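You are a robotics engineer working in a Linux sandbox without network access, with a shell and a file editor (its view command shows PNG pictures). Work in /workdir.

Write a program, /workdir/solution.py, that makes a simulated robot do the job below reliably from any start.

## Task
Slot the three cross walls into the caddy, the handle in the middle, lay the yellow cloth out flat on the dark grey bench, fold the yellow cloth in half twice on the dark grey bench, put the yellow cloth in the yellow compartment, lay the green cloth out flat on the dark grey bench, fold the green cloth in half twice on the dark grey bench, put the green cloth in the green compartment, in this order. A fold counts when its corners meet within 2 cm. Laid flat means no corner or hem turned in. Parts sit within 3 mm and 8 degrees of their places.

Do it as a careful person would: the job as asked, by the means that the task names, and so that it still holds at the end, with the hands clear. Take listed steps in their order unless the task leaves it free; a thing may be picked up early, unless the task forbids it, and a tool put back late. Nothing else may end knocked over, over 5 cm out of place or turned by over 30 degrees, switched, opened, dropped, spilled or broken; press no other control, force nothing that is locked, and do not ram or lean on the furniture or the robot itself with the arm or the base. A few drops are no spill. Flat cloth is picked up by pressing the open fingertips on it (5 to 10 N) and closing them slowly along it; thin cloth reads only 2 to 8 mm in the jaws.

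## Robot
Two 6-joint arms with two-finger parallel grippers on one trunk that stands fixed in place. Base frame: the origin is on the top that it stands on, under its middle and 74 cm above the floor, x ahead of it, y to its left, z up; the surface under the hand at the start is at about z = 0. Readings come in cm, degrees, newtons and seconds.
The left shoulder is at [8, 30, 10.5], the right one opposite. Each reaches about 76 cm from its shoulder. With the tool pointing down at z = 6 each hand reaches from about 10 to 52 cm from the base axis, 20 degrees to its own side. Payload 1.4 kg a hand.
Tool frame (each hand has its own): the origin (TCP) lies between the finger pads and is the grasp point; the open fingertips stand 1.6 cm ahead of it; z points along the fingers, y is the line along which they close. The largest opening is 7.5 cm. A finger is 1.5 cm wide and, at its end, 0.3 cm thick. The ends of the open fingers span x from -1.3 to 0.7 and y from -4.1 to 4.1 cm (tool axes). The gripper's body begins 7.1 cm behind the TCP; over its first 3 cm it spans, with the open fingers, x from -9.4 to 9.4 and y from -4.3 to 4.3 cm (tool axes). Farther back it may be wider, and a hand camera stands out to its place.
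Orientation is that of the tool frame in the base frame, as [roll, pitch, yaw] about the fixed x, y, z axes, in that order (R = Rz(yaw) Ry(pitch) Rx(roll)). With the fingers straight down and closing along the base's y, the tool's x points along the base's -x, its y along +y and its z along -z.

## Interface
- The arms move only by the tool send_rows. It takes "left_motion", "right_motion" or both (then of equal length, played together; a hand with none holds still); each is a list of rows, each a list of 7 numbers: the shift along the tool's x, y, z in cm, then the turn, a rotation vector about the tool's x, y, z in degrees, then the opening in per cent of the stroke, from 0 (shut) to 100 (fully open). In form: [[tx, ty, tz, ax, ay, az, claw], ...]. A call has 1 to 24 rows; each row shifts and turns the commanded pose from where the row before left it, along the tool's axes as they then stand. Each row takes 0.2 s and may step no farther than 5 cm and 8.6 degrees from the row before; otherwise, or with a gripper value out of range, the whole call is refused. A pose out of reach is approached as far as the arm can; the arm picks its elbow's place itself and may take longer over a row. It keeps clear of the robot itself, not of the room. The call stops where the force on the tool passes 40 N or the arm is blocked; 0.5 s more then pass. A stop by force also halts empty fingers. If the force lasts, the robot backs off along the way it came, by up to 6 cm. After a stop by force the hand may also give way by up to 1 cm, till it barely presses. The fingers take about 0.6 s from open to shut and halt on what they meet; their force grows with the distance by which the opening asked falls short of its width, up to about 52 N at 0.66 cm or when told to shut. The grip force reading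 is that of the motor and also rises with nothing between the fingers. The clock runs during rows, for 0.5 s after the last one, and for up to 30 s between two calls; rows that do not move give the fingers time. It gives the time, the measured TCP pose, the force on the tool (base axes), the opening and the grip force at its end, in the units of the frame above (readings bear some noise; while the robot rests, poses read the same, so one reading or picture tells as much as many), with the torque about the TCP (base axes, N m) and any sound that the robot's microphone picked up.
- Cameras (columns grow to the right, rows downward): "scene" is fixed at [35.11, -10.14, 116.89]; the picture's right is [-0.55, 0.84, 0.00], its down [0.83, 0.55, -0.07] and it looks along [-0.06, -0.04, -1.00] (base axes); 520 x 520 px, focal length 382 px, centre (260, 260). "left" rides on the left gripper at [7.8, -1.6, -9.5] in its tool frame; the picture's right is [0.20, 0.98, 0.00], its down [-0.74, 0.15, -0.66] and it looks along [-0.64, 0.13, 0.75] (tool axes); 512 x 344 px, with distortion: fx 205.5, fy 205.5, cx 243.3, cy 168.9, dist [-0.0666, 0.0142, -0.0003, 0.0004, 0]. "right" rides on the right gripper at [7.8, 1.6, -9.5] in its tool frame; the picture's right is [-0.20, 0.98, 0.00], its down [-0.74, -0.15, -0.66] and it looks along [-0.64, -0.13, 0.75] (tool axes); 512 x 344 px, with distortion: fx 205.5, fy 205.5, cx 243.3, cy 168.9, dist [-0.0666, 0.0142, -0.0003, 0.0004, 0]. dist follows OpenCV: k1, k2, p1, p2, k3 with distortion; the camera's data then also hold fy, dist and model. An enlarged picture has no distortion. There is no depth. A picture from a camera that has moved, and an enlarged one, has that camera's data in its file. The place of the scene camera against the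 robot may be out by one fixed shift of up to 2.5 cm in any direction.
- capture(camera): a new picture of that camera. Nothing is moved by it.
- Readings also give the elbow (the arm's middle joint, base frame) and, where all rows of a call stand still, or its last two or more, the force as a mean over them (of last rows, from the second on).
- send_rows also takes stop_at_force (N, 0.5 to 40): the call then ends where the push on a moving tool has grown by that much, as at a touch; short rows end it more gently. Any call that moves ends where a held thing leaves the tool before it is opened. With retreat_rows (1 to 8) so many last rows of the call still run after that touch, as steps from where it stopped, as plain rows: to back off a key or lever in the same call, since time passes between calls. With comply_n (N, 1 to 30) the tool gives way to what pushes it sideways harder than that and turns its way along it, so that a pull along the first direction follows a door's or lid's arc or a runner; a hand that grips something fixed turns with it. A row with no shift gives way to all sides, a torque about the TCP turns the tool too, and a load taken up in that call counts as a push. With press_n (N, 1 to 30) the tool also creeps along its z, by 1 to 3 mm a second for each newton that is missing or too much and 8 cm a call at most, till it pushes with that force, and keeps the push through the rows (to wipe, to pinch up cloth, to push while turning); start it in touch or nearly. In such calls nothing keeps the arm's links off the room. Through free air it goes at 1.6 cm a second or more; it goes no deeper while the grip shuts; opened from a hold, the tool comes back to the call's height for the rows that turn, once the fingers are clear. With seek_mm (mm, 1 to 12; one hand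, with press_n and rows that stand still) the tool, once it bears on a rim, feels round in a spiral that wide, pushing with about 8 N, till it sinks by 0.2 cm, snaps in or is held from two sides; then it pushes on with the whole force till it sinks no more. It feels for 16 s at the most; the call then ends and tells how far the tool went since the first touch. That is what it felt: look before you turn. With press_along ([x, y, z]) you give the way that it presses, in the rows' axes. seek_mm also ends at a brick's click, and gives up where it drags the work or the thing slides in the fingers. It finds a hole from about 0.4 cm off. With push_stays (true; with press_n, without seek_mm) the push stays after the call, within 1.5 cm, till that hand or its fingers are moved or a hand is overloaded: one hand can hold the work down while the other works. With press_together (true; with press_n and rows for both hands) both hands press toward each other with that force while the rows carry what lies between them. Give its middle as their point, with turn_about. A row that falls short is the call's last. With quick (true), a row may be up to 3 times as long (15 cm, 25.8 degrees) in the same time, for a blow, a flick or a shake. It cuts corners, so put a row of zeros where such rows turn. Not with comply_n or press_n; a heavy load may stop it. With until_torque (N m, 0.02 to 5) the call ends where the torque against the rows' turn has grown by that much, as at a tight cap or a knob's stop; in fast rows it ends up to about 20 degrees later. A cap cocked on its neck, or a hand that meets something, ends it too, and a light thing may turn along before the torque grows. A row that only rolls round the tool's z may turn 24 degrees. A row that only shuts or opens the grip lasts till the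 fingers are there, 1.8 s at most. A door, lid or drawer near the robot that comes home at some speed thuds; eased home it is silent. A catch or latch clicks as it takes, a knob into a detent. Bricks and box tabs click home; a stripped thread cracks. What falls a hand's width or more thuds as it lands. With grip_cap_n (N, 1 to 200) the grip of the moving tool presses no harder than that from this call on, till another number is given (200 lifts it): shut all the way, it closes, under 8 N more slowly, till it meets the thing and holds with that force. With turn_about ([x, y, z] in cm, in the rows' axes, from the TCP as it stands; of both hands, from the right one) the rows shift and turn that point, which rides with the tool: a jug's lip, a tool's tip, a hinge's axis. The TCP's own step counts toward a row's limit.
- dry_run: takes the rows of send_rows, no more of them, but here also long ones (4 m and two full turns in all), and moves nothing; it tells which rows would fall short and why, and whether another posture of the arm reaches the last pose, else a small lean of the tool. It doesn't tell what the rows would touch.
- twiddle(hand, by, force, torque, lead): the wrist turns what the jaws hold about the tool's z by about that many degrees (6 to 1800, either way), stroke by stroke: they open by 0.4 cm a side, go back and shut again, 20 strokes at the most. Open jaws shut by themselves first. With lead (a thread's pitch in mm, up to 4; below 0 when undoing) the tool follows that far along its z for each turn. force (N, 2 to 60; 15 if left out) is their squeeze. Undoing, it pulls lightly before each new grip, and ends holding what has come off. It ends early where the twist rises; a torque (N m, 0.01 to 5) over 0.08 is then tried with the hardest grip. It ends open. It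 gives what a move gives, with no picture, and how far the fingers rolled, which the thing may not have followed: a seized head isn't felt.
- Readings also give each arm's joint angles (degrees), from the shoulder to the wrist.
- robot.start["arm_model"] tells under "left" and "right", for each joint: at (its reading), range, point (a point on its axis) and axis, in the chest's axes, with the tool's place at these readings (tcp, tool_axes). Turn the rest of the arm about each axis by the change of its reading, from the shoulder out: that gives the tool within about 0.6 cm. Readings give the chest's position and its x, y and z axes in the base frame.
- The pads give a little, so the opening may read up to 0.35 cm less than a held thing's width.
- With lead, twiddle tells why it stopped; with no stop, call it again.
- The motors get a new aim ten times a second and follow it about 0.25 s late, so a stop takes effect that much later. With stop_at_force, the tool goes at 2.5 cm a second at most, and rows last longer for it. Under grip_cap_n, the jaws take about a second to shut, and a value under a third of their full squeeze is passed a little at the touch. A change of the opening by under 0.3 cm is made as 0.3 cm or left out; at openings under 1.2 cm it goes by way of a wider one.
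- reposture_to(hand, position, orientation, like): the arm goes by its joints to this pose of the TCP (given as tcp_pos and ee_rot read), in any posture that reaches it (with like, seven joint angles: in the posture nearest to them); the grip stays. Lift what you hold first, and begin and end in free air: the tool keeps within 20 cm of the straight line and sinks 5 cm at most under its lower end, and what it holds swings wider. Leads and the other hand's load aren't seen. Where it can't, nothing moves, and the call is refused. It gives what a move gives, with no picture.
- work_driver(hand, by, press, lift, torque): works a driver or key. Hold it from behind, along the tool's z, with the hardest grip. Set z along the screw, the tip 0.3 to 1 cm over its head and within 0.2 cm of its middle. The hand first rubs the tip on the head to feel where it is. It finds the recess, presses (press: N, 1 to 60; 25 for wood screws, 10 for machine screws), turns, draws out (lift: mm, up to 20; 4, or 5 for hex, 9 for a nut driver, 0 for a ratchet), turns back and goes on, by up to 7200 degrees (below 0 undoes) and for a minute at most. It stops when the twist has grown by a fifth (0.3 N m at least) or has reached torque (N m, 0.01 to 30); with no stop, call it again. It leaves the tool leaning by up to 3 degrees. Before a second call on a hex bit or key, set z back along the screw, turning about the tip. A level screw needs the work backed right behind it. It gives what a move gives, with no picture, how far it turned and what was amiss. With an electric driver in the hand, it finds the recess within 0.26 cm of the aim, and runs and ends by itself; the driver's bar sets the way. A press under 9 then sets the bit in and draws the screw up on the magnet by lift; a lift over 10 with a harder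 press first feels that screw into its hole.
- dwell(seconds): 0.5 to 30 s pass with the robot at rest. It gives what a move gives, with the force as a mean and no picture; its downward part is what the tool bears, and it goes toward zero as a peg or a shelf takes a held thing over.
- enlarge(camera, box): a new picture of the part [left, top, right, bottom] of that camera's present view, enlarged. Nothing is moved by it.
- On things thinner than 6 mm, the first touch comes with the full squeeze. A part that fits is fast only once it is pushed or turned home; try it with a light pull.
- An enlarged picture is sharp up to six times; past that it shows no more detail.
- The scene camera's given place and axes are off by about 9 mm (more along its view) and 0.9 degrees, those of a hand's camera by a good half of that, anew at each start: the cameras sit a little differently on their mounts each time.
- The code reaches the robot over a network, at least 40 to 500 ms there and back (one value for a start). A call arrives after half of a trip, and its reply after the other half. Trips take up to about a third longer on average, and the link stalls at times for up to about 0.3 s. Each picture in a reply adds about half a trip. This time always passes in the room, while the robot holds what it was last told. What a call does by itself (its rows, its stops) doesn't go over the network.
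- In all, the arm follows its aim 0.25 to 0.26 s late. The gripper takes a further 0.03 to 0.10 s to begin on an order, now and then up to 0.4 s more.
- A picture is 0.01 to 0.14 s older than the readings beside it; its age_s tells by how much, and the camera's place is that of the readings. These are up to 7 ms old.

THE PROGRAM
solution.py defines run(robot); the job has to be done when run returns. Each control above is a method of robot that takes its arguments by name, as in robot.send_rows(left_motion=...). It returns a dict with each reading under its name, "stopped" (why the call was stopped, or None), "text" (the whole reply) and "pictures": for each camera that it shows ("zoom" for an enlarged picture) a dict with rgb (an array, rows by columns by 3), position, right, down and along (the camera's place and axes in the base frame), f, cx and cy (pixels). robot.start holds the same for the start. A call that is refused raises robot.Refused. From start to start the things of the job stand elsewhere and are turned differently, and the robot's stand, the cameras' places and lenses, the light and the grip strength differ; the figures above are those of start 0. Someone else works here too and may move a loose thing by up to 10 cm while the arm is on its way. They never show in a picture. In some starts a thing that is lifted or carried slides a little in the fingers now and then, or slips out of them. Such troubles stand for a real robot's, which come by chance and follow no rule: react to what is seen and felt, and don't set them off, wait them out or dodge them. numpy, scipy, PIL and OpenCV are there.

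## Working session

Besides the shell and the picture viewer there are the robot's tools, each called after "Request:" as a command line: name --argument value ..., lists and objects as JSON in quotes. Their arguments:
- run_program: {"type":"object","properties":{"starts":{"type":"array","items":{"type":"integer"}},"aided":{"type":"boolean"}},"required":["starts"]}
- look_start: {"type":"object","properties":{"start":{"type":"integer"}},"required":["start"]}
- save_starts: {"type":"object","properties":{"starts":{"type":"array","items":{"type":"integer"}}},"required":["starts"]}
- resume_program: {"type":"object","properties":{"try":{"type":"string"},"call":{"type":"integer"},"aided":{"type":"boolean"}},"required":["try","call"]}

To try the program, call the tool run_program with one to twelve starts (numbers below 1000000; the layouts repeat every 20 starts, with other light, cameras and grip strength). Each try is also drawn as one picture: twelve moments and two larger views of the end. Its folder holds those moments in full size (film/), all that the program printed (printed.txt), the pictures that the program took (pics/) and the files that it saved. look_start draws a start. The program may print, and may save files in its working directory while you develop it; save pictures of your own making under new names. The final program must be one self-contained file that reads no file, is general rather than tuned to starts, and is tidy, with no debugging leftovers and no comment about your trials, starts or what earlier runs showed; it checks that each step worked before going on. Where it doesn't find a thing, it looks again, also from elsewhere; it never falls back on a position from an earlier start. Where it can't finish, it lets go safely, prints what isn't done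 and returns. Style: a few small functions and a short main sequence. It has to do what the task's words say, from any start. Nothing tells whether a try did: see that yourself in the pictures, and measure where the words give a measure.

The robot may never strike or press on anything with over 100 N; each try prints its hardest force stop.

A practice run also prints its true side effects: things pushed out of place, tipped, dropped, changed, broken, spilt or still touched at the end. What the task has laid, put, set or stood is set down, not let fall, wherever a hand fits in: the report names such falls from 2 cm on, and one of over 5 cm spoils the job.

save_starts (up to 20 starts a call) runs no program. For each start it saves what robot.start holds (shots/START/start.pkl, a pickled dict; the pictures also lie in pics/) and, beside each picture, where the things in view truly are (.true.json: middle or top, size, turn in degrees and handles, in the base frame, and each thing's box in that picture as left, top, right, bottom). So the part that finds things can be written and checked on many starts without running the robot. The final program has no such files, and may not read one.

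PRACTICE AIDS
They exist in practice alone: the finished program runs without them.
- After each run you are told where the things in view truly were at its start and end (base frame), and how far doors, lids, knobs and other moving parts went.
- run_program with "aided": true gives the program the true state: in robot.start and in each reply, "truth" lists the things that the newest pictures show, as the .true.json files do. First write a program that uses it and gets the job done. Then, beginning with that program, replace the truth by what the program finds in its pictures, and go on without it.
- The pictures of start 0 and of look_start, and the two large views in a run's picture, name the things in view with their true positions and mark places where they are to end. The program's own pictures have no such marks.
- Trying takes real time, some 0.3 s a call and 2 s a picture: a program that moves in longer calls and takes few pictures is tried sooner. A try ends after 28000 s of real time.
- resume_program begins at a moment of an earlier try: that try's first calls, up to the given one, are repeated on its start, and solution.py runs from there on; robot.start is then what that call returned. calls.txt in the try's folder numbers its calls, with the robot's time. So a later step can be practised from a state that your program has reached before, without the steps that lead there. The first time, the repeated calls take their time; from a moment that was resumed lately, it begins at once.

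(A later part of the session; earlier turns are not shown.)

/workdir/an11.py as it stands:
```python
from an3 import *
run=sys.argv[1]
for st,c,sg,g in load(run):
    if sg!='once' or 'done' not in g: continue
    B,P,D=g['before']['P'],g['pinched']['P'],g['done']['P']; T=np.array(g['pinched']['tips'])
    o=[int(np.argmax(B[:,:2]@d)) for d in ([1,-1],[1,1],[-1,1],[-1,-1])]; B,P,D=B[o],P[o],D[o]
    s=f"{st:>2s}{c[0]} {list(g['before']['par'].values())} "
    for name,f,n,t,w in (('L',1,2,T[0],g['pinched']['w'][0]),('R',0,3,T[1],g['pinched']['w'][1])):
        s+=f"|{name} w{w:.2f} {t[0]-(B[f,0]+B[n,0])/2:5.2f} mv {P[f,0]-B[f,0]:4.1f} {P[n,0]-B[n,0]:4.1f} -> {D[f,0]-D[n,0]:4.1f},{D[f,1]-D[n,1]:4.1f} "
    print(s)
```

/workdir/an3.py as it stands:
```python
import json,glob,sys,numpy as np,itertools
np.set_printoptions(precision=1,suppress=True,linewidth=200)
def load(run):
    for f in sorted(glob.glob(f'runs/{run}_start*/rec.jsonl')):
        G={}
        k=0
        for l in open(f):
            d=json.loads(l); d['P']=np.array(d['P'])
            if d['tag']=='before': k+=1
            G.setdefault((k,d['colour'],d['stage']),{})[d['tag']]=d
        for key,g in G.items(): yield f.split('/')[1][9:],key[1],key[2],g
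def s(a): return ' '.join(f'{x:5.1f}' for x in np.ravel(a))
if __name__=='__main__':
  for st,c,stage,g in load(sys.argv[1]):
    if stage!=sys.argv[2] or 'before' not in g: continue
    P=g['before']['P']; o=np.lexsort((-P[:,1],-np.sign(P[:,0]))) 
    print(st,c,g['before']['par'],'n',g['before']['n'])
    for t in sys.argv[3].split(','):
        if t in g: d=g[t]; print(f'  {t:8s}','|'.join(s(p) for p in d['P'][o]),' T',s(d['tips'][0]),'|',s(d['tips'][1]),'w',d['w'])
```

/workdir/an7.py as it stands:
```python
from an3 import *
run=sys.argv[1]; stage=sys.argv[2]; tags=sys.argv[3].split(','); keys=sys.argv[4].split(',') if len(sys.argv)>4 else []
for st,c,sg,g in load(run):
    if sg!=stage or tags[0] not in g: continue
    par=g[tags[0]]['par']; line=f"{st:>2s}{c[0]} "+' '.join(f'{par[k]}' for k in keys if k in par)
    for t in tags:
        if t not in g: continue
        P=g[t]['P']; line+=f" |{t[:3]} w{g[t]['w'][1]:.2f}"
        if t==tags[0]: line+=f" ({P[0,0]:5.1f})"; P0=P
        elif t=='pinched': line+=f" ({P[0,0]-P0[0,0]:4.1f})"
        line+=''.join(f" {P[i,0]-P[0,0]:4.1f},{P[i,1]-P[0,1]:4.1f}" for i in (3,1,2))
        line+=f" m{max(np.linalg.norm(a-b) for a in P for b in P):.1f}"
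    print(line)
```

Request:
run_program --starts '[103,105,106,110,112,113,114,115,116,117,118,119]' --aided true

```text
start 103: the program ran to its end; ended at 408 s after 226 calls; force stops 0; side effects: yellow cloth is still touched; picture: runs/074_start103/film.png
truly, at the start (base frame, cm): end wall middle [26.5, -19.2, 2.3], turned 162.0 degrees; handle wall middle [27.4, -16.2, 3.6], turned 162.0 degrees; end wall middle [28.4, -13.1, 2.3], turned 162.0 degrees; yellow cloth middle [43.9, -64.1, 0.0], its own corners [[55.8, -81.0, 0.1], [58.3, -53.3, -3.7], [32.8, -47.8, 0.1], [27.9, -75.6, 0.1]], 100% lying open; dark grey bench top [18.5, -29.0, 0.0], turned 90.0 degrees; yellow compartment top [40.4, 5.5, 0.5], turned 90.0 degrees; green cloth middle [14.5, -67.4, 0.0], its own corners [[28.9, -82.1, 0.1], [29.3, -54.0, 0.1], [0.9, -53.2, 0.1], [0.6, -81.3, 0.1]], 100% lying open; green compartment top [21.6, 5.5, 0.5], turned 90.0 degrees; wall rest middle [27.4, -16.2, 0.8], turned 72.0 degrees; cloth caddy middle [31.0, 5.5, 2.0], turned 90.0 degrees
truly, at the end (base frame, cm): end wall middle [49.7, 5.9, 2.3], turned -90.0 degrees; handle wall middle [30.9, 5.8, 3.6], turned -90.0 degrees; end wall middle [12.2, 5.7, 2.3], turned -90.0 degrees; yellow cloth middle [34.6, -17.5, 0.2], its own corners [[20.6, -25.3, 0.1], [48.1, -23.2, 2.3], [47.4, -21.9, 0.1], [23.1, -22.8, 0.1]], 52% lying open; dark grey bench top [18.5, -29.0, 0.0], turned 90.0 degrees; yellow compartment top [40.4, 5.8, 0.5], turned 90.0 degrees; green cloth middle [14.5, -67.4, 0.0], its own corners [[28.9, -82.1, 0.1], [29.2, -54.0, 0.1], [0.9, -53.2, 0.1], [0.6, -81.3, 0.1]], 100% lying open; green compartment top [21.6, 5.7, 0.5], turned 90.0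 degrees; cloth caddy middle [31.0, 5.8, 2.0], turned 90.0 degrees

start 105: the program ran to its end; ended at 765 s after 436 calls; force stops 0; side effects: none; picture: runs/074_start105/film.png
truly, at the start (base frame, cm): end wall middle [32.7, -21.4, 2.3], turned -143.0 degrees; handle wall middle [30.7, -18.9, 3.6], turned -143.0 degrees; end wall middle [28.8, -16.3, 2.3], turned -143.0 degrees; yellow cloth middle [34.2, -58.8, 0.0], its own corners [[49.8, -72.3, 0.1], [47.8, -44.3, 0.1], [19.5, -45.8, 0.1], [21.5, -73.8, 0.1]], 100% lying open; dark grey bench top [13.5, -29.0, 0.0], turned 90.0 degrees; yellow compartment top [35.4, 5.5, 0.5], turned 90.0 degrees; green cloth middle [7.6, -63.2, 0.1], its own corners [[24.2, -75.3, 0.1], [19.9, -47.5, 0.2], [-8.2, -51.5, 0.1], [-3.8, -79.3, 0.1]], 100% lying open; green compartment top [16.6, 5.5, 0.5], turned 90.0 degrees; wall rest middle [30.7, -18.9, 0.8], turned 127.0 degrees; cloth caddy middle [26.0, 5.5, 2.0], turned 90.0 degrees
truly, at the end (base frame, cm): end wall middle [44.8, 5.6, 2.3], turned -90.0 degrees; handle wall middle [25.9, 5.5, 3.6], turned -90.0 degrees; end wall middle [7.1, 5.5, 2.3], turned -90.0 degrees; yellow cloth middle [35.5, 5.2, 0.8], its own corners [[42.4, -2.2, 0.7], [42.2, -1.8, 1.0], [42.3, -0.3, 1.4], [41.2, -1.8, 0.6]], 27% lying open; dark grey bench top [13.5, -29.0, 0.0], turned 90.0 degrees; yellow compartment top [35.4, 5.5, 0.5], turned 90.0 degrees; green cloth middle [16.4, 5.6, 0.9], its own corners [[23.0, -1.7, 0.7], [22.8, -1.6, 1.4], [22.6, -0.6, 2.0], [22.5, -0.9, 0.6]], 27% lying open; green compartment top [16.6, 5.5, 0.5], turned 90.0 degrees; cloth caddy middle [26.0, 5.5, 2.0], turned 90.0 degrees; wall rest middle [31.8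, -18.1, 0.8], turned 127.0 degrees

start 106: the program ran to its end; ended at 444 s after 220 calls; force stops 0; side effects: yellow cloth is still touched; picture: runs/074_start106/film.png
truly, at the start (base frame, cm): end wall middle [26.0, -22.8, 2.3], turned 165.0 degrees; handle wall middle [26.8, -19.7, 3.6], turned 165.0 degrees; end wall middle [27.6, -16.6, 2.3], turned 165.0 degrees; yellow cloth middle [35.5, -66.4, 0.0], its own corners [[47.2, -83.4, 0.1], [52.4, -55.7, 0.1], [24.5, -50.1, 0.1], [19.4, -77.7, 0.1]], 100% lying open; dark grey bench top [13.5, -29.0, 0.0], turned 90.0 degrees; yellow compartment top [35.4, 5.5, 0.5], turned 90.0 degrees; green cloth middle [9.3, -65.5, 0.1], its own corners [[21.0, -82.5, 0.1], [26.2, -54.8, 0.1], [-1.6, -49.2, 0.1], [-6.8, -76.8, 0.1]], 100% lying open; green compartment top [16.6, 5.5, 0.5], turned 90.0 degrees; wall rest middle [26.8, -19.7, 0.8], turned 75.0 degrees; cloth caddy middle [26.0, 5.5, 2.0], turned 90.0 degrees
truly, at the end (base frame, cm): end wall middle [44.9, 5.5, 2.3], turned -90.0 degrees; handle wall middle [26.1, 5.2, 4.1], turned -90.0 degrees; end wall middle [7.3, 5.6, 2.3], turned -90.0 degrees; yellow cloth middle [33.3, -17.3, 0.3], its own corners [[20.1, -25.6, 0.1], [46.5, -22.3, 2.4], [47.3, -21.6, 0.1], [19.9, -24.5, 0.1]], 50% lying open; dark grey bench top [13.5, -29.0, 0.0], turned 90.0 degrees; yellow compartment top [35.5, 5.5, 0.5], turned 90.0 degrees; green cloth middle [9.3, -65.5, 0.0], its own corners [[21.1, -82.5, 0.1], [26.1, -54.7, 0.1], [-1.6, -49.2, 0.1], [-6.8, -76.8, 0.1]], 100% lying open; green compartment top [16.7, 5.5, 0.5], turned 90.0 degrees; cloth caddy middle [26.1, 5.5, 2.0], turned 90.0 degrees

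start 110: the program ran to its end; ended at 395 s after 236 calls; force stops 0; side effects: yellow cloth is still touched; picture: runs/074_start110/film.png
truly, at the start (base frame, cm): end wall middle [29.4, -23.1, 2.3], turned 174.0 degrees; handle wall middle [29.7, -19.9, 3.6], turned 174.0 degrees; end wall middle [30.1, -16.8, 2.3], turned 174.0 degrees; yellow cloth middle [39.0, -66.0, 0.0], its own corners [[52.2, -81.9, 0.1], [53.2, -54.0, -3.0], [26.7, -50.7, 0.1], [24.0, -78.7, 0.3]], 100% lying open; dark grey bench top [13.5, -29.0, 0.0], turned 90.0 degrees; yellow compartment top [35.4, 5.5, 0.5], turned 90.0 degrees; green cloth middle [12.1, -60.5, 0.1], its own corners [[24.0, -77.3, 0.2], [28.8, -49.6, 0.1], [1.0, -44.3, 0.1], [-3.8, -72.0, 0.1]], 100% lying open; green compartment top [16.6, 5.5, 0.5], turned 90.0 degrees; wall rest middle [29.7, -19.9, 0.8], turned 84.0 degrees; cloth caddy middle [26.0, 5.5, 2.0], turned 90.0 degrees
truly, at the end (base frame, cm): end wall middle [44.8, 5.8, 2.3], turned -90.0 degrees; handle wall middle [26.0, 5.6, 3.6], turned -90.0 degrees; end wall middle [7.2, 5.5, 2.3], turned -90.0 degrees; yellow cloth middle [32.1, -17.4, 0.3], its own corners [[18.6, -25.5, 0.2], [45.0, -22.7, 2.1], [45.2, -22.2, 0.1], [18.9, -24.7, 0.1]], 51% lying open; dark grey bench top [13.5, -29.0, 0.0], turned 90.0 degrees; yellow compartment top [35.4, 5.8, 0.5], turned 90.0 degrees; green cloth middle [12.1, -60.5, 0.0], its own corners [[24.1, -77.3, 0.1], [28.8, -49.6, 0.1], [1.0, -44.3, 0.1], [-3.8, -72.0, 0.1]], 100% lying open; green compartment top [16.6, 5.6, 0.5], turned 90.0 degrees; cloth caddy middle [26.0, 5.7, 2.0], turned 90.0 degrees

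start 112: the program ran to its end; ended at 500 s after 286 calls; force stops 0; side effects: yellow cloth is still touched; picture: runs/074_start112/film.png
truly, at the start (base frame, cm): end wall middle [31.0, -28.2, 2.3], turned -157.0 degrees; handle wall middle [29.8, -25.2, 3.6], turned -157.0 degrees; end wall middle [28.6, -22.3, 2.3], turned -157.0 degrees; yellow cloth middle [34.8, -60.8, 0.1], its own corners [[50.5, -73.8, 0.1], [48.0, -45.9, 0.1], [19.7, -48.5, 0.1], [22.5, -75.9, 0.3]], 100% lying open; dark grey bench top [13.5, -29.0, 0.0], turned 90.0 degrees; yellow compartment top [35.4, 5.5, 0.5], turned 90.0 degrees; green cloth middle [12.9, -63.9, 1.2], its own corners [[7.0, -74.7, 0.2], [21.0, -71.8, 0.1], [21.6, -55.2, 0.1], [2.6, -53.2, 0.1]], 43% lying open; green compartment top [16.6, 5.5, 0.5], turned 90.0 degrees; wall rest middle [29.8, -25.2, 0.8], turned 113.0 degrees; cloth caddy middle [26.0, 5.5, 2.0], turned 90.0 degrees
truly, at the end (base frame, cm): end wall middle [44.5, 5.2, 2.3], turned -91.0 degrees; handle wall middle [25.7, 5.5, 3.6], turned -91.0 degrees; end wall middle [6.9, 5.7, 2.3], turned -91.0 degrees; yellow cloth middle [32.8, -16.4, 0.3], its own corners [[18.6, -23.2, 0.2], [44.9, -22.8, 3.1], [45.3, -22.3, 0.1], [19.2, -22.8, 0.1]], 50% lying open; dark grey bench top [13.5, -29.0, 0.0], turned 90.0 degrees; yellow compartment top [35.1, 5.3, 0.5], turned 89.0 degrees; green cloth middle [12.9, -63.8, 1.2], its own corners [[7.0, -74.7, 0.2], [21.0, -71.8, 0.1], [21.3, -54.3, 0.1], [2.4, -53.1, 0.1]], 46% lying open; green compartment top [16.3, 5.6, 0.5], turned 89.0 degrees; cloth caddy middle [25.7, 5.4, 2.0], turned 89.0 degrees

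start 113: the program ran to its end; ended at 1216 s after 563 calls; force stops 0; side effects: none; picture: runs/074_start113/film.png
truly, at the start (base frame, cm): end wall middle [30.5, -18.9, 2.3], turned -151.0 degrees; handle wall middle [29.0, -16.1, 3.6], turned -151.0 degrees; end wall middle [27.4, -13.2, 2.3], turned -151.0 degrees; yellow cloth middle [39.6, -58.9, 0.1], its own corners [[54.4, -73.1, 0.1], [53.8, -45.0, 0.1], [25.4, -45.5, 0.1], [26.1, -72.8, 0.3]], 100% lying open; yellow compartment top [40.4, 5.5, 0.5], turned 90.0 degrees; green cloth middle [17.9, -63.9, 1.2], its own corners [[12.0, -74.7, 0.2], [26.0, -71.8, 0.1], [26.5, -55.1, 0.1], [7.6, -53.2, 0.1]], 43% lying open; green compartment top [21.6, 5.5, 0.5], turned 90.0 degrees; wall rest middle [29.0, -16.1, 0.8], turned 119.0 degrees; cloth caddy middle [31.0, 5.5, 2.0], turned 90.0 degrees
truly, at the end (base frame, cm): end wall middle [50.3, 5.8, 2.3], turned -89.0 degrees; handle wall middle [31.5, 5.5, 3.6], turned -89.0 degrees; end wall middle [12.7, 5.2, 2.3], turned -89.0 degrees; yellow cloth middle [40.8, 5.2, 0.9], its own corners [[47.4, -2.2, 0.7], [47.1, -2.1, 0.9], [47.1, -1.0, 1.9], [46.4, -1.4, 0.6]], 27% lying open; dark grey bench top [18.5, -29.0, 0.0], turned 90.0 degrees; yellow compartment top [40.9, 5.7, 0.5], turned 91.0 degrees; green cloth middle [22.0, 4.8, 0.9], its own corners [[29.8, -1.5, 0.6], [29.2, -1.7, 0.7], [27.2, -2.5, 0.7], [27.9, -1.4, 1.6]], 29% lying open; green compartment top [22.1, 5.4, 0.5], turned 91.0 degrees; cloth caddy middle [31.5, 5.5, 2.0], turned 91.0 degrees; wipes carton middle [-8.0, 24.0, 5.5], turned 86.0 degrees; wall rest middle [29.1, -16.2, 0.8], turned 118.0 degrees

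start 114: the program ran to its end; ended at 706 s after 418 calls; force stops 0; side effects: none; picture: runs/074_start114/film.png
truly, at the start (base frame, cm): end wall middle [27.7, -18.9, 2.3], turned -152.0 degrees; handle wall middle [26.2, -16.1, 3.6], turned -152.0 degrees; end wall middle [24.7, -13.3, 2.3], turned -152.0 degrees; yellow cloth middle [38.1, -68.7, 0.0], its own corners [[53.0, -83.0, -0.1], [52.4, -54.8, 0.1], [24.0, -55.0, 0.1], [24.7, -83.1, 0.3]], 100% lying open; dark grey bench top [13.5, -29.0, 0.0], turned 90.0 degrees; yellow compartment top [35.4, 5.5, 0.5], turned 90.0 degrees; green cloth middle [13.0, -62.0, 0.1], its own corners [[28.6, -75.5, 0.1], [26.6, -47.4, 0.1], [-1.8, -49.0, 0.1], [0.3, -77.1, 0.1]], 100% lying open; green compartment top [16.6, 5.5, 0.5], turned 90.0 degrees; wall rest middle [26.2, -16.1, 0.8], turned 118.0 degrees; cloth caddy middle [26.0, 5.5, 2.0], turned 90.0 degrees
truly, at the end (base frame, cm): end wall middle [44.9, 5.6, 2.3], turned -90.0 degrees; handle wall middle [26.1, 5.7, 3.6], turned -90.0 degrees; end wall middle [7.4, 5.7, 2.3], turned -90.0 degrees; yellow cloth middle [34.9, 5.3, 0.8], its own corners [[41.4, -2.4, 0.7], [40.9, -2.1, 1.0], [40.9, -0.9, 1.8], [41.0, -1.7, 0.6]], 27% lying open; dark grey bench top [13.5, -29.0, 0.0], turned 90.0 degrees; yellow compartment top [35.5, 5.6, 0.5], turned 90.0 degrees; green cloth middle [31.2, -16.6, 0.2], its own corners [[17.0, -23.1, 0.1], [44.4, -23.2, 0.2], [44.5, -23.0, 0.1], [16.8, -21.9, 0.1]], 51% lying open; green compartment top [16.7, 5.6, 0.5], turned 90.0 degrees; cloth caddy middle [26.1, 5.6, 2.0], turned 90.0 degrees

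start 115: the program ran to its end; ended at 345 s after 209 calls; force stops 0; side effects: none; picture: runs/074_start115/film.png
truly, at the start (base frame, cm): end wall middle [33.8, -19.9, 2.3], turned -171.0 degrees; handle wall middle [33.3, -16.8, 3.6], turned -171.0 degrees; end wall middle [32.8, -13.6, 2.3], turned -171.0 degrees; yellow cloth middle [41.2, -69.5, 0.1], its own corners [[56.9, -82.9, 0.1], [54.7, -54.8, 0.1], [26.4, -56.6, 0.1], [28.6, -84.6, 0.3]], 100% lying open; dark grey bench top [18.5, -29.0, 0.0], turned 90.0 degrees; yellow compartment top [40.4, 5.5, 0.5], turned 90.0 degrees; green cloth middle [10.8, -62.6, 0.0], its own corners [[18.2, -81.9, 0.1], [29.6, -56.2, 0.1], [3.9, -44.2, 0.1], [-7.5, -70.0, 0.1]], 100% lying open; green compartment top [21.6, 5.5, 0.5], turned 90.0 degrees; wall rest middle [33.3, -16.8, 0.8], turned 99.0 degrees; cloth caddy middle [31.0, 5.5, 2.0], turned 90.0 degrees
truly, at the end (base frame, cm): end wall middle [49.6, 5.6, 2.3], turned -90.0 degrees; handle wall middle [30.8, 5.6, 3.6], turned -90.0 degrees; end wall middle [12.0, 5.6, 2.3], turned -90.0 degrees; yellow cloth middle [32.0, -16.7, 0.2], its own corners [[18.0, -23.5, 0.2], [45.0, -23.3, 0.1], [44.8, -23.1, 0.1], [17.8, -22.2, 0.1]], 51% lying open; dark grey bench top [18.5, -29.0, 0.0], turned 90.0 degrees; yellow compartment top [40.2, 5.6, 0.5], turned 90.0 degrees; green cloth middle [10.7, -62.6, 0.0], its own corners [[18.2, -81.9, 0.1], [29.6, -56.2, 0.1], [3.9, -44.2, 0.1], [-7.5, -70.0, 0.1]], 100% lying open; green compartment top [21.4, 5.6, 0.5], turned 90.0 degrees; cloth caddy middle [30.8, 5.6, 2.0], turned 90.0 degrees

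start 116: the program ran to its end; ended at 366 s after 213 calls; force stops 0; side effects: yellow cloth is still touched; picture: runs/074_start116/film.png
truly, at the start (base frame, cm): end wall middle [33.1, -17.7, 2.3], turned 162.0 degrees; handle wall middle [34.1, -14.7, 3.6], turned 162.0 degrees; end wall middle [35.0, -11.6, 2.3], turned 162.0 degrees; yellow cloth middle [38.7, -65.3, 0.0], its own corners [[51.7, -81.3, 0.1], [54.7, -53.3, 0.1], [26.5, -49.9, 0.1], [23.6, -77.9, 0.1]], 100% lying open; dark grey bench top [18.5, -29.0, 0.0], turned 90.0 degrees; yellow compartment top [40.4, 5.5, 0.5], turned 90.0 degrees; green cloth middle [13.8, -69.7, 0.1], its own corners [[27.8, -84.9, 0.1], [29.0, -56.7, 0.1], [0.7, -55.1, 0.1], [-0.5, -83.2, 0.1]], 100% lying open; green compartment top [21.6, 5.5, 0.5], turned 90.0 degrees; wall rest middle [34.1, -14.7, 0.8], turned 72.0 degrees; cloth caddy middle [31.0, 5.5, 2.0], turned 90.0 degrees
truly, at the end (base frame, cm): end wall middle [49.7, 5.5, 2.3], turned -90.0 degrees; handle wall middle [30.9, 5.4, 3.6], turned -90.0 degrees; end wall middle [12.1, 5.4, 2.3], turned -90.0 degrees; yellow cloth middle [32.8, -16.9, 0.3], its own corners [[18.4, -23.4, 0.1], [44.8, -23.6, 3.0], [45.6, -23.3, 0.6], [18.7, -22.6, 0.1]], 51% lying open; dark grey bench top [18.5, -29.0, 0.0], turned 90.0 degrees; yellow compartment top [40.3, 5.5, 0.5], turned 90.0 degrees; green cloth middle [13.8, -69.7, 0.0], its own corners [[27.8, -84.8, 0.1], [28.9, -56.7, 0.1], [0.7, -55.1, 0.1], [-0.5, -83.2, 0.1]], 100% lying open; green compartment top [21.5, 5.5, 0.5], turned 90.0 degrees; cloth caddy middle [30.9, 5.5, 2.0], turned 90.0 degrees

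start 117: the program ran to its end; ended at 437 s after 198 calls; force stops 0; side effects: yellow cloth is still touched; picture: runs/074_start117/film.png
truly, at the start (base frame, cm): end wall middle [24.5, -17.5, 2.3], turned 176.0 degrees; handle wall middle [24.7, -14.3, 3.6], turned 176.0 degrees; end wall middle [24.9, -11.1, 2.3], turned 176.0 degrees; yellow cloth middle [39.9, -69.3, 0.1], its own corners [[56.5, -81.5, 0.1], [52.3, -53.7, 0.1], [24.2, -57.5, 0.1], [28.4, -85.3, 0.3]], 100% lying open; yellow compartment top [40.4, 5.5, 0.5], turned 90.0 degrees; green cloth middle [14.5, -60.7, 0.1], its own corners [[29.5, -74.9, 0.2], [28.7, -46.7, 0.1], [0.4, -47.1, 0.1], [1.2, -75.2, 0.1]], 100% lying open; green compartment top [21.6, 5.5, 0.5], turned 90.0 degrees; wall rest middle [24.7, -14.3, 0.8], turned 86.0 degrees; cloth caddy middle [31.0, 5.5, 2.0], turned 90.0 degrees
truly, at the end (base frame, cm): end wall middle [49.8, 5.7, 2.3], turned -90.0 degrees; handle wall middle [31.0, 5.8, 3.6], turned -90.0 degrees; end wall middle [12.2, 5.8, 2.3], turned -90.0 degrees; yellow cloth middle [32.7, -17.3, 0.4], its own corners [[19.1, -24.7, 0.1], [43.2, -23.4, 3.4], [45.0, -22.9, 0.1], [18.5, -22.9, 0.1]], 50% lying open; dark grey bench top [18.5, -29.0, 0.0], turned 90.0 degrees; yellow compartment top [40.4, 5.8, 0.5], turned 90.0 degrees; green cloth middle [14.5, -60.6, 0.0], its own corners [[29.6, -74.6, 0.1], [28.5, -46.5, 0.1], [0.3, -47.1, 0.1], [1.2, -75.2, 0.1]], 100% lying open; green compartment top [21.6, 5.7, 0.5], turned 90.0 degrees; cloth caddy middle [31.0, 5.7, 2.0], turned 90.0 degrees

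start 118: the program ran to its end; ended at 426 s after 217 calls; force stops 0; side effects: yellow cloth is still touched; picture: runs/074_start118/film.png
truly, at the start (base frame, cm): end wall middle [25.7, -16.9, 2.3], turned -172.0 degrees; handle wall middle [25.2, -13.7, 3.6], turned -172.0 degrees; end wall middle [24.8, -10.5, 2.3], turned -172.0 degrees; yellow cloth middle [35.4, -58.3, 0.0], its own corners [[46.9, -75.4, 0.1], [52.4, -47.8, 0.1], [24.6, -41.8, 0.1], [19.2, -69.4, 0.1]], 100% lying open; yellow compartment top [35.4, 5.5, 0.5], turned 90.0 degrees; green cloth middle [8.0, -67.5, 0.1], its own corners [[22.6, -82.1, 0.1], [22.6, -54.0, 0.2], [-5.7, -53.4, 0.1], [-5.8, -81.6, 0.1]], 100% lying open; green compartment top [16.6, 5.5, 0.5], turned 90.0 degrees; wall rest middle [25.2, -13.7, 0.8], turned 98.0 degrees; cloth caddy middle [26.0, 5.5, 2.0], turned 90.0 degrees
truly, at the end (base frame, cm): end wall middle [44.8, 5.5, 2.3], turned -90.0 degrees; handle wall middle [26.0, 5.4, 3.6], turned -90.0 degrees; end wall middle [7.2, 5.5, 2.3], turned -90.0 degrees; yellow cloth middle [32.9, -17.7, 0.3], its own corners [[19.7, -26.4, 0.2], [45.3, -22.6, 3.3], [46.3, -22.0, 0.1], [19.8, -25.4, 0.1]], 50% lying open; dark grey bench top [13.5, -29.0, 0.0], turned 90.0 degrees; yellow compartment top [35.4, 5.5, 0.5], turned 90.0 degrees; green cloth middle [8.0, -67.5, 0.0], its own corners [[22.6, -82.1, 0.1], [22.6, -53.9, 0.1], [-5.7, -53.4, 0.1], [-5.8, -81.6, 0.1]], 100% lying open; green compartment top [16.6, 5.5, 0.5], turned 90.0 degrees; cloth caddy middle [26.0, 5.5, 2.0], turned 90.0 degrees

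start 119: the program ran to its end; ended at 765 s after 365 calls; force stops 0; side effects: none; picture: runs/074_start119/film.png
truly, at the start (base frame, cm): end wall middle [27.3, -24.2, 2.3], turned 147.0 degrees; handle wall middle [29.1, -21.5, 3.6], turned 147.0 degrees; end wall middle [30.8, -18.9, 2.3], turned 147.0 degrees; yellow cloth middle [33.5, -59.9, 0.0], its own corners [[46.8, -75.7, 0.1], [49.2, -47.6, 0.1], [21.0, -44.7, 0.1], [18.6, -72.8, 0.1]], 100% lying open; dark grey bench top [13.5, -29.0, 0.0], turned 90.0 degrees; yellow compartment top [35.4, 5.5, 0.5], turned 90.0 degrees; green cloth middle [7.6, -60.8, 0.1], its own corners [[23.3, -74.2, 0.1], [21.1, -46.1, 0.2], [-7.2, -47.9, 0.1], [-5.0, -76.0, 0.1]], 100% lying open; green compartment top [16.6, 5.5, 0.5], turned 90.0 degrees; wall rest middle [29.1, -21.5, 0.8], turned 57.0 degrees; cloth caddy middle [26.0, 5.5, 2.0], turned 90.0 degrees
truly, at the end (base frame, cm): end wall middle [44.7, 5.5, 2.3], turned -90.0 degrees; handle wall middle [25.9, 5.4, 3.6], turned -90.0 degrees; end wall middle [7.2, 5.5, 2.3], turned -90.0 degrees; yellow cloth middle [34.9, 5.3, 0.9], its own corners [[42.7, -1.7, 0.6], [40.2, -2.3, 1.4], [40.3, -1.2, 1.7], [41.5, -1.0, 0.6]], 29% lying open; dark grey bench top [13.5, -29.0, 0.0], turned 90.0 degrees; yellow compartment top [35.3, 5.5, 0.5], turned 90.0 degrees; green cloth middle [32.6, -18.0, 0.3], its own corners [[20.1, -27.2, 0.1], [45.0, -22.7, 1.8], [45.8, -22.0, 0.1], [19.1, -25.2, 0.1]], 50% lying open; green compartment top [16.5, 5.5, 0.5], turned 90.0 degrees; cloth caddy middle [25.9, 5.5, 2.0], turned 90.0 degrees
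```

```bash
cd /workdir; for s in 103 106 110 112 114 115 116 117 118 119; do echo "== $s $(grep -h -A8 -E "TROUBLE|Traceback" runs/074_start$s/log.txt | grep -E "TROUBLE|Error" | head -2 | cut -c1-120) $(tail -2 runs/074_start$s/log.txt | cut -c1-150)"; done; awk '/## yellowonce/,0' runs/074_start116/log.txt | grep -v level | cut -c1-200 | head -30
```

```text
== 103 TROUBLE a pose was out of reach Traceback (most recent call last):
    note('TROUBLE',e,traceback.format_exc()); cell.let_go(); return <run_path>.Stopped: a pose was out of reach
== 106 TROUBLE a pose was out of reach Traceback (most recent call last):
    note('TROUBLE',e,traceback.format_exc()); cell.let_go(); return <run_path>.Stopped: a pose was out of reach
== 110 TROUBLE a pose was out of reach Traceback (most recent call last):
    note('TROUBLE',e,traceback.format_exc()); cell.let_go(); return <run_path>.Stopped: a pose was out of reach
== 112 TROUBLE a pose was out of reach Traceback (most recent call last):
    note('TROUBLE',e,traceback.format_exc()); cell.let_go(); return <run_path>.Stopped: a pose was out of reach
== 114 TROUBLE a pose was out of reach Traceback (most recent call last):
    note('TROUBLE',e,traceback.format_exc()); cell.let_go(); return <run_path>.Stopped: a pose was out of reach
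== 115 TROUBLE a pose was out of reach Traceback (most recent call last):
    note('TROUBLE',e,traceback.format_exc()); cell.let_go(); return <run_path>.Stopped: a pose was out of reach
== 116 TROUBLE a pose was out of reach Traceback (most recent call last):
    note('TROUBLE',e,traceback.format_exc()); cell.let_go(); return <run_path>.Stopped: a pose was out of reach
== 117 TROUBLE a pose was out of reach Traceback (most recent call last):
    note('TROUBLE',e,traceback.format_exc()); cell.let_go(); return <run_path>.Stopped: a pose was out of reach
== 118 TROUBLE a pose was out of reach Traceback (most recent call last):
    note('TROUBLE',e,traceback.format_exc()); cell.let_go(); return <run_path>.Stopped: a pose was out of reach
== 119 TROUBLE a pose was out of reach Traceback (most recent call last):
    note('TROUBLE',e,traceback.format_exc()); cell.let_go(); return <run_path>.Stopped: a pose was out of reach
## yellowonce call 148 t=259.5
PAR twice {'pin': 6}
  touch r t=267.7 c=153 real=368 tip=[ 25.09 -26.08   0.25] d=[-0.08  0.02  0.15] dR=[ 0.1 -0.   0.2] F=[0.3 0.3 2.1] w=7.49
  swivelled -92 r t=280.7 c=160 real=406 tip=[ 32.06 -16.23   0.1 ] d=[-0.44 -0.3   0.12] dR=[0.  0.7 0.1] F=[-3.3 -3.   7.7] w=7.46
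  see yellow at [ 32.3  -17.61] -69.9 size [14.4  28.62] area 379 sides [27.42 13.72 27.71 13.78] fill [0.3  0.27 0.31 0.25] TRUE open 0.54 top 1.2 d [ 0.4  0.8 27.4 27.5 27.8 28. ] corners [ 21.3 -29
  touch r t=300.5 c=170 real=425 tip=[ 32.23 -17.63   0.22] d=[-0.08 -0.02  0.12] dR=[0.1 0.1 0.3] F=[0.9 1.3 5.9] w=7.49
  swivelled -20 r t=307.2 c=176 real=442 tip=[ 32.29 -16.57   0.12] d=[-0.21 -0.64  0.14] dR=[-0.8  0.4 -0.4] F=[-1.9 -4.3  7.4] w=7.49
  see yellow at [ 32.31 -16.52] -91.1 size [14.43 28.57] area 380 sides [27.76 13.37 27.36 13.6 ] fill [0.29 0.29 0.31 0.28] TRUE open 0.53 top 1.2 d [ 0.3  0.9 27.6 27.7 28.1 28.2] corners [ 17.9 -23
   hem [ 0.23 -0.15] hidden False held True
   before   w [0.   4.92] d [ 0.3  0.9 27.7 27.8 28.2 28.3] P [-14.2  -7.1   0.1] [14.  -6.9  0.2] [14.1 -6.6  0.1] [-13.8  -6.4   0.1]
  touch r t=337.1 c=191 real=491 tip=[ 44.3  -19.53   0.37] d=[-0.01 -0.07  0.27] dR=[-0.  -0.5 -0.3] F=[ 1.  -0.6  0.9] w=4.92
  pinched r t=347.8 c=200 real=527 tip=[ 42.25 -19.36   0.04] d=[-0.06  0.06  0.09] dR=[ 0.5 -0.5 -0.4] F=[ 3.6  0.  11. ] w=0.56
   pinched  w [0.   0.53] d [ 0.9  1.  25.  25.3 25.9 26.2] P [-14.   -7.2   0.1] [12.2 -6.4  0.4] [11.3 -6.4  0.1] [-13.8  -6.4   0.1]
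   TEXT 204 ['left hand out of reach, approached as far as the arm can: row 2 (row 2: the arm would meet the other arm; short by 2.2 cm and 1.0 degrees)']
TROUBLE a pose was out of reach Traceback (most recent call last):
  File "solution.py", line 1692, in run
    stage('twice',pin=pick(0,6,6,6)); p=fold_twice(cell,colour,p); mark(cell,colour+'twice',p=p)
                                        ~~~~~~~~~~^^^^^^^^^^^^^^^
  File "solution.py", line 1476, in fold_twice
    start, axes = take_end(cell, colour, patch, inset, depth)
                  ~~~~~~~~^^^^^^^^^^^^^^^^^^^^^^^^^^^^^^^^^^^
  File "solution.py", line 1465, in take_end
    if PAR['pin']: unpin(left, left.reaching(at(left.base + 30 * heading(-55), 14), (15, 0, 0)))
                   ~~~~~^^^^^^^^^^^^^^^^^^^^^^^^^^^^^^^^^^^^^^^^^^^^^^^^^^^^^^^^^^^^^^^^^^^^^^^^
  File "solution.py", line 1186, in unpin
    arm.move((at(arm.pose[0], 6),), *stops, step=2.5)
    ~~~~~~~~^^^^^^^^^^^^^^^^^^^^^^^^^^^^^^^^^^^^^^^^^
  File "solution.py", line 246, in move
    drive({self: stops}, **how)
    ~~~~~^^^^^^^^^^^^^^^^^^^^^^
```

```bash
cd /workdir; grep -h "TEXT" runs/074_start*/log.txt | cut -c1-170; python3 an7.py 074 twice before,pinched,done pin | cut -c1-200;  python3 an11.py 074 | cut -c1-200; python3 an7.py 074 in before,pinched,done depth | cut -c1-200; grep -h "RETRY" runs/074_start*/log.txt | cut -c1-150 | sort | uniq -c
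```

```text
   TEXT 218 ['left hand out of reach, approached as far as the arm can: row 2 (row 2: the arm would meet the other arm; short by 2.4 cm and 1.0 degrees)']
   TEXT 225 ['left hand out of reach, approached as far as the arm can: row 1 (row 1: the arm would meet the other arm; short by 2.4 cm and 1.0 degrees)']
   TEXT 211 ['left hand out of reach, approached as far as the arm can: row 2 (row 2: the arm would meet the other arm; short by 3.0 cm and 1.0 degrees)']
   TEXT 219 ['left hand out of reach, approached as far as the arm can: row 1 (row 1: the arm would meet the other arm; short by 0.5 cm and 0.0 degrees)']
   TEXT 227 ['left hand out of reach, approached as far as the arm can: row 1 (row 1: the arm would meet the other arm; short by 0.4 cm and 0.0 degrees)']
   TEXT 235 ['left hand out of reach, approached as far as the arm can: row 1 (row 1: the arm would meet the other arm; short by 1.1 cm and 0.0 degrees)']
   TEXT 277 ['left hand out of reach, approached as far as the arm can: row 2 (row 2: the arm would meet the other arm; short by 0.7 cm and 0.0 degrees)']
   TEXT 285 ['left hand out of reach, approached as far as the arm can: row 2 (row 2: the arm would meet the other arm; short by 1.2 cm and 0.0 degrees)']
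   TEXT 409 ['left hand out of reach, approached as far as the arm can: row 2 (row 2: the arm would meet the other arm; short by 1.8 cm and 1.0 degrees)']
   TEXT 417 ['left hand out of reach, approached as far as the arm can: row 2 (row 2: the arm would meet the other arm; short by 1.7 cm and 0.0 degrees)']
   TEXT 199 ['left hand out of reach, approached as far as the arm can: row 3 (row 3: the arm would meet the other arm; short by 1.4 cm and 0.0 degrees)']
   TEXT 202 ['left hand out of reach, approached as far as the arm can: row 1 (row 1: the arm would meet the other arm; short by 0.5 cm and 0.0 degrees)']
   TEXT 208 ['left hand out of reach, approached as far as the arm can: row 1 (row 1: the arm would meet the other arm; short by 1.1 cm and 1.0 degrees)']
   TEXT 204 ['left hand out of reach, approached as far as the arm can: row 2 (row 2: the arm would meet the other arm; short by 2.2 cm and 1.0 degrees)']
   TEXT 212 ['left hand out of reach, approached as far as the arm can: row 1 (row 1: the arm would meet the other arm; short by 0.4 cm and 0.0 degrees)']
   TEXT 188 ['left hand out of reach, approached as far as the arm can: row 2 (row 2: the arm would meet the other arm; short by 2.2 cm and 1.0 degrees)']
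   TEXT 191 ['left hand out of reach, approached as far as the arm can: row 1 (row 1: the arm would meet the other arm; short by 0.3 cm and 0.0 degrees)']
   TEXT 197 ['left hand out of reach, approached as far as the arm can: row 1 (row 1: the arm would meet the other arm; short by 1.3 cm and 1.0 degrees)']
   TEXT 208 ['left hand out of reach, approached as far as the arm can: row 2 (row 2: the arm would meet the other arm; short by 2.3 cm and 1.0 degrees)']
   TEXT 216 ['left hand out of reach, approached as far as the arm can: row 1 (row 1: the arm would meet the other arm; short by 1.0 cm and 0.0 degrees)']
   TEXT 356 ['left hand out of reach, approached as far as the arm can: row 2 (row 2: the arm would meet the other arm; short by 2.7 cm and 1.0 degrees)']
   TEXT 364 ['left hand out of reach, approached as far as the arm can: row 1 (row 1: the arm would meet the other arm; short by 1.2 cm and 1.0 degrees)']
103y 6 |bef w4.99 (-14.5)  2.8, 2.1 28.1,-0.1 28.7, 0.8 m28.7
105y 0 |bef w4.99 (-14.3)  0.3, 0.8 28.0, 0.3 27.9, 0.5 m28.0 |pin w0.31 ( 0.6) -0.2, 1.3 25.5, 1.3 24.2, 1.0 m25.8 |don w3.04  0.2, 1.4  0.3, 0.3  1.7, 0.0 m2.2
105g 0 |bef w4.96 (-14.4)  0.5, 0.7 28.2, 0.2 28.1, 0.7 m28.2 |pin w0.34 ( 0.6)  0.1, 1.0 25.1, 0.9 24.3, 1.1 m25.1 |don w2.98  0.3, 0.9 -0.6, 0.5  0.4, 0.7 m1.6
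106y 6 |bef w4.94 (-14.5)  0.4, 0.9 28.2, 0.6 28.0, 0.9 m28.2 |pin w0.42 ( 0.6) -0.1, 1.1 26.5, 2.3 26.7, 2.6 m26.8
110y 6 |bef w4.99 (-14.4)  0.5, 0.7 28.2, 0.2 28.3, 0.6 m28.3 |pin w0.32 ( 0.2)  0.4, 0.8 25.8, 0.5 24.8, 0.7 m25.8
112y 6 |bef w4.99 (-13.5)  0.7, 0.4 27.6, 0.6 28.1, 1.3 m28.1 |pin w0.32 ( 0.2)  0.5, 0.5 26.0, 1.1 24.7, 1.2 m26.0
113y 0 |bef w5.01 (-15.2)  0.5, 0.8 28.0,-0.3 28.1, 0.0 m28.1 |pin w0.34 ( 0.8)  0.3, 0.9 26.0, 0.6 24.5, 0.5 m26.0 |don w3.05  0.5, 0.8 -0.5, 0.6  0.6, 0.5 m1.6
113g 0 |bef w4.98 (-14.4) 27.9, 0.1  0.4, 0.0 28.4,-0.1 m28.4 |pin w0.48 ( 0.5) 24.9, 0.4  0.5, 0.0 24.9, 0.1 m24.9 |don w3.02 -0.2, 0.3  0.4, 0.1 -1.0, 1.0 m1.7
114y 0 |bef w4.97 (-14.5)  0.3, 0.7 28.1, 0.3 28.2, 0.6 m28.2 |pin w0.34 ( 0.7)  0.2, 0.8 25.1, 1.2 24.3, 1.2 m25.1 |don w3.02  0.4, 0.7  0.2, 0.5  1.3, 0.6 m1.8
114g 6 |bef w5.01 (-14.1)  0.2, 0.9 28.2, 0.6 28.0, 0.7 m28.2 |pin w0.42 ( 0.5) -0.2, 1.2 26.3, 2.4 26.6, 2.7 m26.8
115y 6 |bef w5.01 (-13.7)  0.2, 1.1 28.2, 1.0 28.0, 1.4 m28.2 |pin w0.28 ( 0.5) -0.3, 1.3 26.3, 2.6 26.0, 2.7 m26.6
116y 6 |bef w4.92 (-14.2)  0.5, 0.7 28.2, 0.2 28.3, 0.5 m28.3 |pin w0.53 ( 0.2)  0.3, 0.8 26.2, 0.8 25.3, 0.9 m26.2
117y 6 |bef w4.99 (-14.3)  0.4, 0.7 28.2, 0.2 28.1, 0.4 m28.2 |pin w0.34 ( 0.8) -0.4, 1.2 24.3, 1.0 23.4, 1.0 m24.7
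118y 6 |bef w5.00 (-14.4)  0.4, 0.8 28.2, 0.3 28.2, 0.7 m28.2 |pin w0.32 ( 0.2)  0.2, 1.0 25.9, 0.8 24.5, 0.8 m25.9
119y 0 |bef w4.94 (-14.3)  0.2, 1.0 28.1, 0.4 28.0, 0.6 m28.1 |pin w0.55 ( 1.3) -0.6, 2.1 24.3, 2.4 23.6, 2.1 m24.9 |don w2.98 -0.3, 2.0 -2.2, 2.9 -0.9, 2.5 m3.7
119g 6 |bef w4.99 (-14.4)  0.4, 0.8 28.2, 0.2 28.3, 0.7 m28.3 |pin w0.34 ( 0.8) -0.4, 1.3 24.2, 1.2 23.5, 1.6 m24.6
103y [18, 0] |L w0.18 -0.18 mv -1.9  2.3 ->  1.0,-0.6 |R w0.18 -1.31 mv -2.4  1.8 ->  2.1,-3.0 
105y [18, 0] |L w0.22  0.06 mv -2.2  2.0 ->  0.2, 0.1 |R w0.19 -0.76 mv -2.1  2.2 ->  0.7,-0.5 
105g [18, 0] |L w0.19 -0.06 mv -2.2  2.0 ->  0.4, 0.1 |R w0.19 -0.99 mv -2.2  2.3 ->  0.7,-0.5 
106y [5, 0] |L w0.19  0.12 mv -2.0  2.2 ->  0.3, 0.2 |R w0.19 -0.55 mv -2.0  2.3 ->  0.9,-0.4 
110y [18, 0] |L w0.19  0.05 mv -2.1  2.1 ->  0.4,-0.0 |R w0.19 -1.07 mv -2.4  2.0 ->  0.7,-0.6 
112y [18, 0] |L w0.17 -0.59 mv -2.2  1.9 ->  0.8,-0.4 |R w0.17 -1.74 mv -2.0  2.0 ->  0.4,-0.7 
113y [5, 0] |L w0.17  0.66 mv -2.1  1.9 ->  0.3,-0.0 |R w0.20 -0.03 mv -2.0  2.3 ->  0.8,-0.6 
113g [5, 0] |L w0.17  0.01 mv -1.8  2.1 ->  0.1, 0.5 |R w0.20 -0.82 mv -2.0  1.7 ->  0.0, 0.4 
114y [18, 0] |L w0.18  0.20 mv -1.8  2.4 ->  0.4,-0.1 |R w0.18 -0.89 mv -2.3  1.8 ->  0.7,-0.5 
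114g [5, 0] |L w0.18 -0.06 mv -2.0  2.2 ->  0.1, 0.1 |R w0.18 -1.07 mv -2.3  2.1 ->  0.9,-0.3 
115y [18, 0] |L w0.17 -0.22 mv -1.8  2.3 ->  0.4, 0.2 |R w0.17 -1.14 mv -2.2  2.1 ->  1.1,-0.3 
116y [18, 0] |L w0.20 -0.50 mv -1.9  1.9 ->  0.3,-0.1 |R w0.17 -1.00 mv -2.3  2.1 ->  0.7,-0.5 
117y [18, 0] |L w0.19 -0.08 mv -2.2  2.0 ->  0.2, 0.1 |R w0.22 -0.76 mv -2.1  2.5 ->  0.5,-0.6 
118y [18, 0] |L w0.16  0.22 mv -2.1  2.1 ->  0.5, 0.1 |R w0.16 -0.77 mv -2.2  2.2 ->  0.7,-0.5 
119y [5, 0] |L w0.19  0.11 mv -1.9  2.2 ->  0.2, 0.1 |R w0.19 -1.00 mv -2.1  2.1 ->  1.0,-0.2 
119g [5, 0] |L w0.19  0.27 mv -1.8  2.4 ->  0.6,-0.2 |R w0.19 -0.89 mv -2.3  2.1 ->  0.8,-0.5 
105y 2.6 |bef w7.50 ( -7.2)  0.1, 1.3  0.2, 0.2  1.8, 0.2 m2.3 |pin w7.50 ( 1.9)  0.1, 1.4  0.2, 0.3  1.7, 0.2 m2.3 |don w7.50  0.4, 1.2  0.4, 0.2  1.9, 0.1 m2.0
105g 2.0 |bef w7.50 ( -6.1)  0.3, 1.0 -0.7, 0.5  0.4, 0.7 m1.6 |pin w7.50 ( 1.7)  0.2, 1.0 -0.4, 0.4  0.8, 0.7 m1.7 |don w7.50  0.8, 0.5  0.1, 0.2  1.1, 0.4 m1.7
113y 2.0 |bef w7.50 ( -6.6)  0.5, 0.9 -0.4, 0.5  0.7, 0.5 m1.6 |pin w7.50 ( 1.6)  0.6, 0.9 -0.2, 0.5  1.0, 0.6 m1.8 |don w7.50  0.8, 1.0  0.1, 0.3  1.2, 0.3 m1.7
113g 2.6 |bef w7.50 ( -6.2) -0.2, 0.3  0.5, 0.2 -0.9, 0.9 m1.6 |pin w7.50 ( 1.3)  0.3, 0.3  0.5, 0.1 -0.6, 0.8 m1.4 |don w7.50  0.1, 1.9 -0.2, 0.6 -1.0, 2.6 m2.8
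114y 2.6 |bef w7.50 ( -7.3)  0.4, 0.8  0.2, 0.4  1.3, 0.5 m1.8 |pin w7.50 ( 2.0)  0.4, 0.8  0.2, 0.5  1.4, 0.5 m1.9 |don w7.50  0.7, 0.4  0.3, 0.5  1.5, 0.5 m1.9
119y 2.0 |bef w7.49 ( -5.3) -0.4, 2.0 -2.3, 2.9 -1.0, 2.4 m3.7 |pin w7.49 ( 1.7) -0.3, 2.0 -1.7, 2.7 -0.4, 2.3 m3.3 |don w7.49  0.7, 1.2 -0.6, 2.5  0.5, 2.4 m2.7
      1 RETRY seat_wall Lost('a part is not where it was')
```

```bash
cd /workdir; ls e*.py | tr '\n' ' '; grep -l -i "ridge\|hang" e*.py | tr '\n' ' '; echo; for f in $(grep -l -i "ridge\|hang" e*.py); do echo "-- $f: $(grep -E "^def |VARIANTS" $f | cut -c1-170 | tr '\n' ';')"; done; grep -E "^##|spread|slide|tug|RETRY|swivelled" runs/074_start113/log.txt | sed -n '8,70p' | cut -c1-110
```

```text
e1.py e10.py e11.py e12.py e13.py e14.py e15.py e16.py e17.py e18.py e19.py e2.py e20.py e21.py e22.py e23.py e24.py e25.py e26.py e27.py e28.py e29.py e3.py e30.py e31.py e32.py e33.py e34.py e35.py e36.py e37.py e4.py e5.py e6.py e7.py e8.py e9.py ed.py e16.py e28.py e29.py e32.py 
-- e16.py: def shot(arm,tag):;def gather(arms):;def run(robot):;
-- e28.py: def ridge(cell,colour,patch,stances,end_x,opening=5.5,tilt=20,low=.8):;def ridge_once(cell,colour,patch,**k):;def ridge_twice(cell,colour,patch,**k):;def run(robot):;
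-- e29.py: def ridge(cell,colour,patch,stances,end_x,opening=5.5,tilt=20,low=.8):;def ridge_once(cell,colour,patch,**k):;def ridge_twice(cell,colour,patch,**k):;def run(robot):;
-- e32.py: def counter():;def finish(cell,arm,held,middle,yaw,axes,end):;def ridge_in(cell,colour,patch,middle,yaw):;def hem_in(cell,colour,patch,middle,yaw):;VARIANTS=[(hem_in,dict(lead=.3,depth=6.3,force=18,side=-3)),(hem_in,dict(lead=.6,depth=6.5,force=24,side=-1.8))];def run(robot):;        f,par=VARIANTS[counter()]; PAR.update(par); note('PAR',f.__name__,par);
## yellowtwice call 298 t=612.9
  swivelled 86 r t=641.2 c=310 real=848 tip=[ 29.56 -25.26   0.28] d=[-0.44  0.33  0.21] dR=[ 1.2  1.2 -1.1] F
## yellowin call 342 t=715.2
## green call 342 t=715.2
 slide [ 19.31 -62.91   0.  ] -> [ 32.5  -58.91   0.  ] by -7 cost -5 path [ 26.   -60.    39.5  -56.85]
 slide [ 27.41 -62.52   0.  ] -> [ 32.5 -25.2   0. ] by 9 cost -8 path [ 30.   -53.    33.62 -15.39]
 tug [ 45.95 -40.4    0.  ]
  swivelled -3 r t=807.2 c=380 real=1046 tip=[ 33.37 -25.81   0.1 ] d=[ 0.87 -0.62  0.12] dR=[-0.3 -1.8  0.2] 
 tug [ 46.55 -39.2    0.  ]
  swivelled -2 r t=850.3 c=401 real=1087 tip=[ 33.8  -25.46   0.14] d=[ 1.3  -0.26  0.1 ] dR=[-0.1 -2.8  0.1] 
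## greenflat call 405 t=858.0
## greenonce call 431 t=917.0
  swivelled -90 r t=940.4 c=440 real=1210 tip=[ 32.54 -16.52   0.14] d=[ 0.04 -0.42  0.07] dR=[-0.8  0.3  0.5]
  swivelled -25 r t=974.7 c=456 real=1249 tip=[ 32.58 -16.59   0.16] d=[ 0.08 -0.5   0.18] dR=[-0.5  0.1  0.3]
## greentwice call 505 t=1071.0
  swivelled 95 r t=1099.8 c=517 real=1416 tip=[ 29.17 -25.48   0.3 ] d=[-0.83  0.12  0.23] dR=[ 0.8  1.4 -1.4]
## greenin call 549 t=1173.4
## end call 563 t=1216.1
```

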